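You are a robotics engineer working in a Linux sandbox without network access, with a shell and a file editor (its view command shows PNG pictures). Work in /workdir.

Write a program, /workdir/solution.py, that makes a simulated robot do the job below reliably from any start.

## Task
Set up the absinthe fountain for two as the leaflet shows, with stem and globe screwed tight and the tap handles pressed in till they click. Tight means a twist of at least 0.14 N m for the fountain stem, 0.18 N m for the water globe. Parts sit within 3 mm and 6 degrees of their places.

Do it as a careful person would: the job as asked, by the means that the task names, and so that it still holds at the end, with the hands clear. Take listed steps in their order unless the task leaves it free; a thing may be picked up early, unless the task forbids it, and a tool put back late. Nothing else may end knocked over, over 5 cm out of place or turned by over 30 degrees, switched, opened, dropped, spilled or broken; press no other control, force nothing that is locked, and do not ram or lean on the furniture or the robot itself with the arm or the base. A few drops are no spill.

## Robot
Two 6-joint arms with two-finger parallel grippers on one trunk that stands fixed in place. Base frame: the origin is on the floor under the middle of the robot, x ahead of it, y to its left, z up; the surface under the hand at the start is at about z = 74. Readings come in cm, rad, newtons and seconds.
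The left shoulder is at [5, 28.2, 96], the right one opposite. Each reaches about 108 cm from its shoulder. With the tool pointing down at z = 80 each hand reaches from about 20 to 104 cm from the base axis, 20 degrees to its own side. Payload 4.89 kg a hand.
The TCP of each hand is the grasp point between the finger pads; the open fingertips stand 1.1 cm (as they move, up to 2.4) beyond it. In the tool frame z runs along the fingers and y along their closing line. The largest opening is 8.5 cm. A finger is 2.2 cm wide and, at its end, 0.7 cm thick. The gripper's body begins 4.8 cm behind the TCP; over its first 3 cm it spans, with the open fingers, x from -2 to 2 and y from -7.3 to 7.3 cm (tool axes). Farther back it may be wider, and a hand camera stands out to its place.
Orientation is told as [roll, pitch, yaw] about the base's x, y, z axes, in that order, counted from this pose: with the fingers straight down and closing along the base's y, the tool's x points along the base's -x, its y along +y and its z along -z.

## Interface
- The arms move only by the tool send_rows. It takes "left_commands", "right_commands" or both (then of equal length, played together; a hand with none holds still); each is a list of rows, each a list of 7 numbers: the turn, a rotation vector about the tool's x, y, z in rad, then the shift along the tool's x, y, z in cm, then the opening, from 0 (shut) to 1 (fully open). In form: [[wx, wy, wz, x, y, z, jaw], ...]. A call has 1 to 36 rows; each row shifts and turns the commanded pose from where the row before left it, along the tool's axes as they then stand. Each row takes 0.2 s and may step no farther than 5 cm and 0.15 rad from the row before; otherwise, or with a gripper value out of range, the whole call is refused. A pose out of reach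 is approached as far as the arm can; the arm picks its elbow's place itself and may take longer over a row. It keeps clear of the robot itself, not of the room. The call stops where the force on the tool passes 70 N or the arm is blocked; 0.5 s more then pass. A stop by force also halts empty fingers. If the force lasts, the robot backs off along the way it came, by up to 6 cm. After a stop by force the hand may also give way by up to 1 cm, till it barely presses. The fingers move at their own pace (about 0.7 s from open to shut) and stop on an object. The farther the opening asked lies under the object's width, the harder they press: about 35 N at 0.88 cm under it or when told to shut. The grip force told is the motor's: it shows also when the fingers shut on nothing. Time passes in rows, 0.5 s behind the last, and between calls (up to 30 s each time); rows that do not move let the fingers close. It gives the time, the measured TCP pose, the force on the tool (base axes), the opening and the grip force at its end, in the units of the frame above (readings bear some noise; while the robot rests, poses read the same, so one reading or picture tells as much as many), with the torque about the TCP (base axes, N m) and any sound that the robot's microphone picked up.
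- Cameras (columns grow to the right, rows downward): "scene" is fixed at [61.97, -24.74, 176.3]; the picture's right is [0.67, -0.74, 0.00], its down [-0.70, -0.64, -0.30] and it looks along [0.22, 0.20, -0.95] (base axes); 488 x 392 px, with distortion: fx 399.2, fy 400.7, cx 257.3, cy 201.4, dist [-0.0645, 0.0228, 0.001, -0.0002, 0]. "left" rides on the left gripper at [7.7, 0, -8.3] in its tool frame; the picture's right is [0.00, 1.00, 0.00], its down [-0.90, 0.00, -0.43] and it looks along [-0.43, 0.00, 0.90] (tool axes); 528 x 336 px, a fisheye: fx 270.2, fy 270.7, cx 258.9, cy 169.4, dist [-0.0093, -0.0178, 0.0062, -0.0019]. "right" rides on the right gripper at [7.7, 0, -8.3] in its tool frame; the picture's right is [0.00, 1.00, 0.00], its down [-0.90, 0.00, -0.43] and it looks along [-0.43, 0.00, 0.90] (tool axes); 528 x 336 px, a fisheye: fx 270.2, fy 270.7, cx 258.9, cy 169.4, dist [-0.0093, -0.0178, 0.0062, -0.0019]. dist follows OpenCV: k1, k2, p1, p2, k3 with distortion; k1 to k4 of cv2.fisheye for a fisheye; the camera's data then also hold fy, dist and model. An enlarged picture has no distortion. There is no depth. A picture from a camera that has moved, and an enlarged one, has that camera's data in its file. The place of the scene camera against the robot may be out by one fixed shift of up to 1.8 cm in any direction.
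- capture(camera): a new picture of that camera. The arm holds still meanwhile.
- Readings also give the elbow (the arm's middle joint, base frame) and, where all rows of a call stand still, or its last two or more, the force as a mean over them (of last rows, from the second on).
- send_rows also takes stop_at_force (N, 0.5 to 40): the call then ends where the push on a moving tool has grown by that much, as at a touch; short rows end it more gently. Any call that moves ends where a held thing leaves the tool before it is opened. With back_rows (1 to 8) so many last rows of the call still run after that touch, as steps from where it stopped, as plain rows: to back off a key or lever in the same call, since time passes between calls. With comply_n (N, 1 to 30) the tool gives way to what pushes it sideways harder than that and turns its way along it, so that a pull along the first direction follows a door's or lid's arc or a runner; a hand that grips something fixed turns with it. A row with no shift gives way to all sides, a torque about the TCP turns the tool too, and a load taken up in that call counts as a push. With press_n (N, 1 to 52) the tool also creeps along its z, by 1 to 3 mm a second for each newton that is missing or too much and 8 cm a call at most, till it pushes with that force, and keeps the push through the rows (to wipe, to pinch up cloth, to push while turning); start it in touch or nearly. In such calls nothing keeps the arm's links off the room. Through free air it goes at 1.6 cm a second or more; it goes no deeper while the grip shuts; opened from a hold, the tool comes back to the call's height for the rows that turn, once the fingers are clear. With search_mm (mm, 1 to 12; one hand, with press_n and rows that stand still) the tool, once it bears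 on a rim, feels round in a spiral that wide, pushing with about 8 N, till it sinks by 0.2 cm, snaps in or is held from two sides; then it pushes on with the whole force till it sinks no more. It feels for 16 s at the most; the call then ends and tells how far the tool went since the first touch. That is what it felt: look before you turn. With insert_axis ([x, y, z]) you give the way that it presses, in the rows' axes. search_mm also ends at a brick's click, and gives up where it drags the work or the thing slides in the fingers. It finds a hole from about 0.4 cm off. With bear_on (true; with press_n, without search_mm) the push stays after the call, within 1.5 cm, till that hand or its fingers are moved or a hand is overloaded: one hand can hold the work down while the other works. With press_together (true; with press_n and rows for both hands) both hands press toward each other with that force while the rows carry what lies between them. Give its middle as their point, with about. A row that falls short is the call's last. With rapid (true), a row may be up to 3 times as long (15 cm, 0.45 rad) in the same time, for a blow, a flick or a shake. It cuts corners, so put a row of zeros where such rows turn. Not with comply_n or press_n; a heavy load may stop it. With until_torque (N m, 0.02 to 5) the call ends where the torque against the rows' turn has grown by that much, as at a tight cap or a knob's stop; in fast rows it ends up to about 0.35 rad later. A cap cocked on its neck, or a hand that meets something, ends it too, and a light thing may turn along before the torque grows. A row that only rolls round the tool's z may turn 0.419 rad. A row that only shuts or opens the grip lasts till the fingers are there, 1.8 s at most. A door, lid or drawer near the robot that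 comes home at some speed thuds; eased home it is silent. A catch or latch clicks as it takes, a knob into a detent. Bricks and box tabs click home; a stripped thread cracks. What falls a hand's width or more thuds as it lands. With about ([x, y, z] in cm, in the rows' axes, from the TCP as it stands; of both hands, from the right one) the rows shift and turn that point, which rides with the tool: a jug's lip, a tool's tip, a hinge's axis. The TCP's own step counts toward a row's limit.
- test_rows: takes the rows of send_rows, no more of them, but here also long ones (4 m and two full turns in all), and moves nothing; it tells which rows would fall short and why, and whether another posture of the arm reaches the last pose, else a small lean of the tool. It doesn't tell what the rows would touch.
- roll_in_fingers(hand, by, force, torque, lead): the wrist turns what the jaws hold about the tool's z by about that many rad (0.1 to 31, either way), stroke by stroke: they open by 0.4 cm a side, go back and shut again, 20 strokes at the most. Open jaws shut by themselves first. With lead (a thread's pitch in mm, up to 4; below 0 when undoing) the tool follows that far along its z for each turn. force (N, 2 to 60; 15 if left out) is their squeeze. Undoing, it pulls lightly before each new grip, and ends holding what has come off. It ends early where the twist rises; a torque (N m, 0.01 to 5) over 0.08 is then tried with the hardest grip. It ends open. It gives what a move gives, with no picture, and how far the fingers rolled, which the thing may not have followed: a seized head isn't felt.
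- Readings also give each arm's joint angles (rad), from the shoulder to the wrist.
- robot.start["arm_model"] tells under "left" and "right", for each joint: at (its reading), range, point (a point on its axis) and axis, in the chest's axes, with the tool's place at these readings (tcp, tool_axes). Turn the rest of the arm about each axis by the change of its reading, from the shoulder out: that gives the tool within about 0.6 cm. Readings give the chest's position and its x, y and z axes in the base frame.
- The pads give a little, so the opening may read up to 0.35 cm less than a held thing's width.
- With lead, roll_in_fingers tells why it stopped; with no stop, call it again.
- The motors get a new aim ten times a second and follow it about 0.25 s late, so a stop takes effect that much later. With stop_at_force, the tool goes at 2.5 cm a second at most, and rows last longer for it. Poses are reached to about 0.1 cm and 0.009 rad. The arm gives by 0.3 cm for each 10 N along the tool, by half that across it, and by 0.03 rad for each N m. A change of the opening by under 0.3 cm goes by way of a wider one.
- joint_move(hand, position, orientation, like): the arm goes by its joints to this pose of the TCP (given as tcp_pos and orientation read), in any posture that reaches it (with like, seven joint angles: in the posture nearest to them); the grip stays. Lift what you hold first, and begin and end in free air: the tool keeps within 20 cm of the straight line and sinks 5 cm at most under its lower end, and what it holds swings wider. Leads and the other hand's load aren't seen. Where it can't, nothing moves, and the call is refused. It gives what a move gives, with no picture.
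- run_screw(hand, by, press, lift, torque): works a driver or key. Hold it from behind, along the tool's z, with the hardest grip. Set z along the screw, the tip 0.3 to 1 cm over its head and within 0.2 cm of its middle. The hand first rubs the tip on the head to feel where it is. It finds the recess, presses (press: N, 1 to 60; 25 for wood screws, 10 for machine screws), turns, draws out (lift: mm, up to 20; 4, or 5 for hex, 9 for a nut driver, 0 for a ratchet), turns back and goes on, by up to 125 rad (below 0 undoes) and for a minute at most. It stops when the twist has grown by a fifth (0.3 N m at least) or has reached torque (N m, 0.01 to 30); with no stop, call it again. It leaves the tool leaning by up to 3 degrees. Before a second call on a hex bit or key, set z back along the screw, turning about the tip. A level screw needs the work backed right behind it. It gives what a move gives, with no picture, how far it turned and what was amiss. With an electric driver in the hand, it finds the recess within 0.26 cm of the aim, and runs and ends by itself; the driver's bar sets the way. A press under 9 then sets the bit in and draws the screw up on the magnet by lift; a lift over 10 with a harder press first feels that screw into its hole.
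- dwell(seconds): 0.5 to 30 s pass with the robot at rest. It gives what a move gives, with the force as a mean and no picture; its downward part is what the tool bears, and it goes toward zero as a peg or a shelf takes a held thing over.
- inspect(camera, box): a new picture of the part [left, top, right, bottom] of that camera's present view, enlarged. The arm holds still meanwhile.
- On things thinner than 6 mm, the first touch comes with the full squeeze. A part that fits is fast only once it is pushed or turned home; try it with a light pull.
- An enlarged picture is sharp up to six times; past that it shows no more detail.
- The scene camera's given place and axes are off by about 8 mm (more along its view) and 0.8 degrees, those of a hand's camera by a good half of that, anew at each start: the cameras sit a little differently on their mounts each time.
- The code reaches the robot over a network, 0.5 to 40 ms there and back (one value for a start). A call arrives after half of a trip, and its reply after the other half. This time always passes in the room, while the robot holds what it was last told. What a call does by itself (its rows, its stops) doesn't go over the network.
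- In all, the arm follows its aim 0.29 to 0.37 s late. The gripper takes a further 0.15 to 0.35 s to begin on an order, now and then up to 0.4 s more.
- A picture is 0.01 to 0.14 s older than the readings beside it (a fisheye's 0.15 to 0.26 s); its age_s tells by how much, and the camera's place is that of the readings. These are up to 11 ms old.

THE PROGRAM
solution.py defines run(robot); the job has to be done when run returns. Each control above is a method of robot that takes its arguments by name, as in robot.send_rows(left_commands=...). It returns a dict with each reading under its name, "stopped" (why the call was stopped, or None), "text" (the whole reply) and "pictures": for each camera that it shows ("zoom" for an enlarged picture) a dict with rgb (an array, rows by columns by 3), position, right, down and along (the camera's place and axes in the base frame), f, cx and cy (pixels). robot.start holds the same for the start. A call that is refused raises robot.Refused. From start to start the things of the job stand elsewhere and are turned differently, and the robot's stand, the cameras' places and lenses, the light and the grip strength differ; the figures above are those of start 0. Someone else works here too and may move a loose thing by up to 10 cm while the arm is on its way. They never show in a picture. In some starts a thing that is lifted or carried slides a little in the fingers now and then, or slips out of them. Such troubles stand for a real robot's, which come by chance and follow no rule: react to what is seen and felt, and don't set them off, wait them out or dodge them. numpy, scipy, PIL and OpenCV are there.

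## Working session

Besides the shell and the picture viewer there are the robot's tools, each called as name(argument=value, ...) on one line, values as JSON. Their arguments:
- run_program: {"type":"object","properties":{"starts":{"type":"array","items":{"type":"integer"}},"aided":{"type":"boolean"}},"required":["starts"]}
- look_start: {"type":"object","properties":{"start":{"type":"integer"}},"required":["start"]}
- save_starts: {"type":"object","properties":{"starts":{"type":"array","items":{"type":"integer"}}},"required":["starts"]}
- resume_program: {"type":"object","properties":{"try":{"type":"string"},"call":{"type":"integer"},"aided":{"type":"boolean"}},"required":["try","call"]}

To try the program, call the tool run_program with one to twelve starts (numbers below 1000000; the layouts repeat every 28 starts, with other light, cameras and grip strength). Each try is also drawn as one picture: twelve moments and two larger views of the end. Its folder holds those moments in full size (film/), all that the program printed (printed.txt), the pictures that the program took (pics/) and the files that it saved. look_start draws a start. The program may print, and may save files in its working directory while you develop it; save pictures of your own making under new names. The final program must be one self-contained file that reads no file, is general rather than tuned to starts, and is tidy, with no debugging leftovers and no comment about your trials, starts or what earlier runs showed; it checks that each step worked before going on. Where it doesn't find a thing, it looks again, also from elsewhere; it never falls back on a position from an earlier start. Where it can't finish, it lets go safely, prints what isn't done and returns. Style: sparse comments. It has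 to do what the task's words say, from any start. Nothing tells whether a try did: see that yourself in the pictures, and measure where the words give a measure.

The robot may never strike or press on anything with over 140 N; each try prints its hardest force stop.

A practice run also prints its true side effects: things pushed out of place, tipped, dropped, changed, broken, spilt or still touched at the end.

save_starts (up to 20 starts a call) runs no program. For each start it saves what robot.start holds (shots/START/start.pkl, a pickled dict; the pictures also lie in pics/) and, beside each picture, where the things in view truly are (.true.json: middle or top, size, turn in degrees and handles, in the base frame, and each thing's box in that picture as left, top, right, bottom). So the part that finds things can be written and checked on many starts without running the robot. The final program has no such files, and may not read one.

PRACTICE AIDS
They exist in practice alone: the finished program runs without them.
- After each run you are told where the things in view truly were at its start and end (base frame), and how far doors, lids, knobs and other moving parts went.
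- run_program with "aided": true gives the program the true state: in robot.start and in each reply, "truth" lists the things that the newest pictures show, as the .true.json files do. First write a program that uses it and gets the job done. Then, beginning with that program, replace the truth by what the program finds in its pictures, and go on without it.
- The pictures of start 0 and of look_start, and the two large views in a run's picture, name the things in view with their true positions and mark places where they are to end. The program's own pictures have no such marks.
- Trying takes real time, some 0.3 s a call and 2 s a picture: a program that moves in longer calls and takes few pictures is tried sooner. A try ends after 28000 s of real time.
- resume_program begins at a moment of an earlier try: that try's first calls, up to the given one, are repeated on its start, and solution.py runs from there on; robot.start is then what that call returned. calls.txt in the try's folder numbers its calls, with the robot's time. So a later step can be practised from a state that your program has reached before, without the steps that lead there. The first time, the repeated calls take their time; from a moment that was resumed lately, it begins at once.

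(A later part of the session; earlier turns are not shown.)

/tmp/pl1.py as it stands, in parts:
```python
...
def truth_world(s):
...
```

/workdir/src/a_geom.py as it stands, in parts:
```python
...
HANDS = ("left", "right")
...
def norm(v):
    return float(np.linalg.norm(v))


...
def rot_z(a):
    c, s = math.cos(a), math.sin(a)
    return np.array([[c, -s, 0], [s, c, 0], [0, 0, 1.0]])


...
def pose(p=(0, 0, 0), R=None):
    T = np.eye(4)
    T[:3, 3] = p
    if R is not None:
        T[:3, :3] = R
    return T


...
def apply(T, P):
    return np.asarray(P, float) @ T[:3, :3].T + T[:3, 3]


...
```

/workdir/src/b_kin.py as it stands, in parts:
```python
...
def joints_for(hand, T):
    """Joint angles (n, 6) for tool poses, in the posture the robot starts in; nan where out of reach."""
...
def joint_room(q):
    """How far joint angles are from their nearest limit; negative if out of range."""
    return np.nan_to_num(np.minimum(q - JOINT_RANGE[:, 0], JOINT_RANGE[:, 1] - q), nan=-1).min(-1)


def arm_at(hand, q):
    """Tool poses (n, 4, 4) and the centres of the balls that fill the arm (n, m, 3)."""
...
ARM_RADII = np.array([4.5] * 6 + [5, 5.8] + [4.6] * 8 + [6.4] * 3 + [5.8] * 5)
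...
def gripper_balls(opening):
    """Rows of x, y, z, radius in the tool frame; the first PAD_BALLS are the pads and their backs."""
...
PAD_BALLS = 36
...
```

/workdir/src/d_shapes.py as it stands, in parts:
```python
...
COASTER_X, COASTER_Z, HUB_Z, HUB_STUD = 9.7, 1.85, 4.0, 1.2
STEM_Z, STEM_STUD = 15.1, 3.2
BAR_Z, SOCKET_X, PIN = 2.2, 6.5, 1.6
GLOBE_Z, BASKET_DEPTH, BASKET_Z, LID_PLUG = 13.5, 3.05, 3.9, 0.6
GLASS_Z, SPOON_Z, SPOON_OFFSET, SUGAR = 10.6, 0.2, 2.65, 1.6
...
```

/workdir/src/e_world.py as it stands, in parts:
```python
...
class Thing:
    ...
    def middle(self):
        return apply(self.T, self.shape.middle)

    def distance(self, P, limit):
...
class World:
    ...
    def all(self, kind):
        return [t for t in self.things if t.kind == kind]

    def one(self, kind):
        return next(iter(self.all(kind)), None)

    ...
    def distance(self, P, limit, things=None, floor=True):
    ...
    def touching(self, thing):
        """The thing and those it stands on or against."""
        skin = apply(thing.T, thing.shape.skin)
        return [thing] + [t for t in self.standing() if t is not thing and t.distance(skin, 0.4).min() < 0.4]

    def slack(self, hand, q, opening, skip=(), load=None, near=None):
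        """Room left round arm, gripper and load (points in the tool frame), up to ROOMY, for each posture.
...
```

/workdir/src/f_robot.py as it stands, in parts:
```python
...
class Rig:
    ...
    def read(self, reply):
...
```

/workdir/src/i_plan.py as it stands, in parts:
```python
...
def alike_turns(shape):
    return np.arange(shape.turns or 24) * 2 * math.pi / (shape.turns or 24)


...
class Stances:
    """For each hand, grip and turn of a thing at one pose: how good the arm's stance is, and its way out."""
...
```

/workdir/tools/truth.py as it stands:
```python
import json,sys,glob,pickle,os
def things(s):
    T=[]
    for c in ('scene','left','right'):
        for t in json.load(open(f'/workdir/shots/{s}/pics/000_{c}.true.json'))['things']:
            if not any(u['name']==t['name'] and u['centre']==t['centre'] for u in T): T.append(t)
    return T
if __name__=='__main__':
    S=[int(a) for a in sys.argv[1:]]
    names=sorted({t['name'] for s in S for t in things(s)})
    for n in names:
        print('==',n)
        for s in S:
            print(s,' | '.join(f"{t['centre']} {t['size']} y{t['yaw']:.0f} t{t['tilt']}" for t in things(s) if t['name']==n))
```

```bash
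cd /workdir; cat > tools/pl3.py <<'E'
import sys; A=sys.argv[1:]; __name__='x'
exec(open('/workdir/tools/pl1.py').read())
def why(w,hand,T,opening,near,skip=()):
    q=joints_for(hand,T); Tt,arm=arm_at(hand,q); b=gripper_balls(opening)
    P=np.vstack([apply(T,b[:,:3]),arm[0]]); r=np.r_[b[:,3]+np.where(np.arange(len(b))<PAD_BALLS,.05,.2),ARM_RADII+1]; out=[]
    for t in w.things:
        if t in skip: continue
        d=t.distance(P,r+3)-r
        if t in near: d=d*np.where(np.arange(len(d))<PAD_BALLS,20,2)
        out.append((round(float(d.min()),1),t.kind,int(d.argmin())))
    d=(P[:,2]-74-r)*np.where(np.arange(len(r))<PAD_BALLS,20,2); out.append((round(float(d.min()),1),'table',int(d.argmin())))
    out.append((round(float(w.slack(hand,q,opening,skip,near=near)[0]),1),'~all',-1))
    return min(out)
if True:
  for a in A:
    s,n=map(int,a.split(':')); w=truth_world(s); B=w.one('base').T
    z=HUB_Z+STEM_Z; g=z+BAR_Z; b=g+GLOBE_Z-BASKET_DEPTH
    steps=[('stem',(0,0,HUB_Z),0),('bar',(0,0,z),0),('handle',(6.5,0,g-PIN),0),('handle',(-6.5,0,g-PIN),0),('globe',(0,0,g),0),('basket',(0,0,b),0),('lid',(0,0,b+BASKET_Z-LID_PLUG),0)]
    steps+=[(k,(x,y,zz),a) for k,y,zz,a in (('glass',0,COASTER_Z,0),('spoon',-2.65,COASTER_Z+GLASS_Z,-math.pi/2),('sugar',0,COASTER_Z+GLASS_Z+.2,0)) for x in (9.7,-9.7)]
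    for i,(k,p,an) in enumerate(steps):
        goal=B@pose(p,rot_z(an)); t=min([t for t in w.all(k) if not t.placed],key=lambda t:norm(t.middle()-goal[:3,3]))
        if i==abs(n) and n<0: break
        t.T=goal; t.placed=True
        if i==n: break
    S=Stances(w,t,t.T,alike_turns(t.shape),HOVER.get(k,1.5)); near=w.touching(t); print(a,k,t.T[:3,3],'ok',np.isfinite(S.score).sum())
    for hand in HANDS:
        line=''
        for gi,(hold,G,_) in enumerate(S.grips):
            q=joints_for(hand,S.tools[gi]); ks=np.flatnonzero(joint_room(q)>0.12)
            if len(ks): r=max((why(w,hand,S.tools[gi,j],hold.open,near),j) for j in ks); line+=f" {math.degrees(math.acos(-G[2,2])):.0f}{'f' if G[2,0]>1e-3 else ''}:{r[0][1]}{r[0][2]}={r[0][0]}"
        print('  ',hand,line)
E
export OMP_NUM_THREADS=1; timeout 500 python3 tools/pl3.py 2:6 6:5 8:-4 15:11 17:11 4:11 4:12 5:11 6:11 | grep -v '^  leaflet'
```

```text
2:6 lid [ 88.     8.   109.05] ok 189
   left  22:~all-1=2.5 22f:~all-1=2.5 30:~all-1=2.5 30f:~all-1=2.5 38:~all-1=2.5 38f:~all-1=2.5 46:~all-1=2.5 46f:~all-1=2.5 54:~all-1=2.5 54f:~all-1=2.5 62:~all-1=2.5 62f:~all-1=2.5 70:~all-1=2.5 70f:~all-1=2.5 78:~all-1=2.5 78f:~all-1=2.5 86:lid51=1.7
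   right  30:~all-1=2.5 38:~all-1=2.5 38f:~all-1=2.5 46:~all-1=2.5 46f:~all-1=2.5 54:~all-1=2.5 54f:~all-1=2.5 62:~all-1=2.5 62f:~all-1=2.5 70:~all-1=2.5 70f:~all-1=2.5 78:~all-1=2.5 78f:~all-1=2.5 86:lid51=1.7
6:5 basket [ 95.1    4.4  105.75] ok 36
   left  30:~all-1=2.5 30f:~all-1=2.5 38:~all-1=2.5 38f:~all-1=2.5 46:~all-1=2.5 46f:~all-1=2.5 54:~all-1=2.5 54f:~all-1=2.5 62:~all-1=2.5 62f:~all-1=2.5 70:~all-1=2.5 70f:~all-1=2.5 78:~all-1=2.5 78f:~all-1=2.5 86:~all-1=2.5
   right  38:~all-1=2.5 46:~all-1=2.5 46f:~all-1=2.5 54:~all-1=2.5 54f:~all-1=2.5 62:~all-1=2.5 62f:~all-1=2.5 70:~all-1=2.5 70f:~all-1=2.5 78:~all-1=2.5 78f:~all-1=2.5 86:~all-1=2.5
8:-4 globe [106.377  -7.716  73.95 ] ok 0
   left 
   right  46:bar83=-0.4 46f:leaflet88=-0.9 54:bar82=-0.2 54f:leaflet88=-1.0 62:leaflet80=-0.2 62f:leaflet73=-2.8 70:leaflet80=-1.7 78:leaflet88=-3.3
15:11 sugar [ 83.   -11.7   86.65] ok 18
   left  12:bar42=-1.1 12f:bar57=-1.1 22:bar40=-0.4 22f:bar55=-0.4 30:bar40=-0.2 30f:bar55=-0.2 38:bar38=0.1 38f:bar53=0.1 46:bar38=0.6 46f:bar53=0.6 54:bar38=1.1 54f:bar53=1.1 62:bar38=1.7 62f:bar53=1.7 70:bar38=2.2 78:spoon37=0.9 86:table83=-4.4
   right  0:handle48=-2.1 0:handle48=-2.1 12:bar64=0.2 12f:bar43=-1.1 22:bar60=0.9 22f:globe66=-0.3 30:bar50=1.3 30f:bar37=1.3 38:bar50=1.5 38f:bar37=1.5 46:bar50=1.8 46f:bar37=1.8 54:bar50=2.3 54f:bar37=2.3 62:~all-1=2.5 62f:~all-1=2.5 70:bar38=2.2 78:spoon37=0.9 86:table83=-4.4
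17:11 sugar [83.   -6.7  86.65] ok 18
   left  12:bar42=-1.1 12f:bar57=-1.1 22:bar40=-0.4 22f:bar55=-0.4 30:bar40=-0.2 30f:bar55=-0.2 38:bar38=0.1 38f:bar53=0.1 46:bar38=0.6 46f:bar53=0.6 54:bar38=1.1 54f:bar53=1.1 62:bar38=1.7 62f:bar53=1.7 70:bar38=2.2 78:spoon51=0.9 86:table83=-4.4
   right  0:handle62=-2.1 0:handle62=-2.1 12:bar64=0.2 12f:bar57=-1.1 22:bar60=0.9 22f:globe66=-0.3 30:bar50=1.3 30f:bar37=1.3 38:bar50=1.5 38f:bar37=1.5 46:bar50=1.8 46f:bar37=1.8 54:bar50=2.3 54f:bar37=2.3 62:~all-1=2.5 62f:~all-1=2.5 70:bar38=2.2 78:spoon51=0.9 86:table83=-4.4
4:11 sugar [73.3  -8.   86.65] ok 23
   left  0:handle62=-2.1 0:handle62=-2.1 12:bar64=0.2 12f:bar57=-1.1 22:bar46=0.9 22f:globe66=-0.3 30:bar36=1.3 30f:bar51=1.3 38:bar36=1.5 38f:bar51=1.5 46:bar36=1.8 46f:bar51=1.8 54:bar36=2.3 54f:bar37=2.3 62:~all-1=2.5 62f:~all-1=2.5 70:~all-1=2.5 70f:~all-1=2.5 78:glass37=1.2 86:table83=-4.4
   right  0:handle62=-2.1 0:handle62=-2.1 12:bar64=0.2 12f:bar57=-1.1 22:bar46=0.9 22f:globe66=-0.3 30:bar36=1.3 30f:bar51=1.3 38:bar36=1.5 38f:bar51=1.5 46:bar36=1.8 46f:bar51=1.8 54:bar36=2.3 54f:bar53=1.1 62:~all-1=2.5 62f:globe80=0.5 70:~all-1=2.5 78:glass37=1.2 86:table83=-4.4
4:12 sugar [92.7  -8.   86.65] ok 4
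   left  30:globe69=-7.5 30f:globe69=-7.5 38:globe69=-8.1 38f:globe69=-8.1 46:globe69=-6.2 46f:globe69=-6.2 54:bar52=1.1 54f:bar39=1.1 62:bar52=1.7 62f:bar39=1.7 70:bar69=-5.0 78:bar87=-5.1 86:table83=-4.4
   right  12:lid84=-5.2 22:bar40=-0.4 22f:bar55=-0.4 30:bar40=-0.2 30f:bar55=-0.2 38:bar38=0.1 38f:bar53=0.1 46:leaflet80=-0.0 46f:leaflet80=-0.0 54:leaflet80=-2.7 54f:leaflet80=-2.7 62:handle69=-4.4 62f:leaflet72=-5.2 70:bar69=-5.0 78:bar87=-5.1 86:table83=-4.4
5:11 sugar [82.418 -3.528 86.65 ] ok 18
   left  0:handle62=-2.1 0:handle62=-2.1 12:bar42=-1.1 12f:bar57=-1.1 22:bar40=-0.4 22f:bar55=-0.4 30:bar40=-0.2 30f:bar55=-0.2 38:bar38=0.1 38f:bar53=0.1 46:bar38=0.6 46f:globe69=-6.2 54:bar38=1.1 54f:globe68=-4.4 62:bar38=1.7 62f:handle69=-4.4 70:bar38=2.2 78:spoon51=0.9 86:table83=-4.4
   right  0:handle62=-2.1 0:handle62=-2.1 12:bar64=0.2 12f:bar57=-1.1 22:bar46=0.9 22f:globe66=-0.3 30:bar36=1.3 30f:bar51=1.3 38:bar50=1.5 38f:bar37=1.5 46:bar50=1.8 46f:bar37=1.8 54:bar36=2.3 54f:bar37=2.3 62:~all-1=2.5 62f:~all-1=2.5 70:bar38=2.2 78:spoon51=0.9 86:table83=-4.4
6:11 sugar [97.447 13.812 86.65 ] ok 4
   left  12:bar56=-1.1 22:bar54=-0.4 30:bar54=-0.2 38:bar52=0.1 46:bar52=0.6 54:bar52=1.1 62:bar52=1.7 70:spoon37=1.8 78:spoon51=0.7 86:table83=-4.4
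   right 
```

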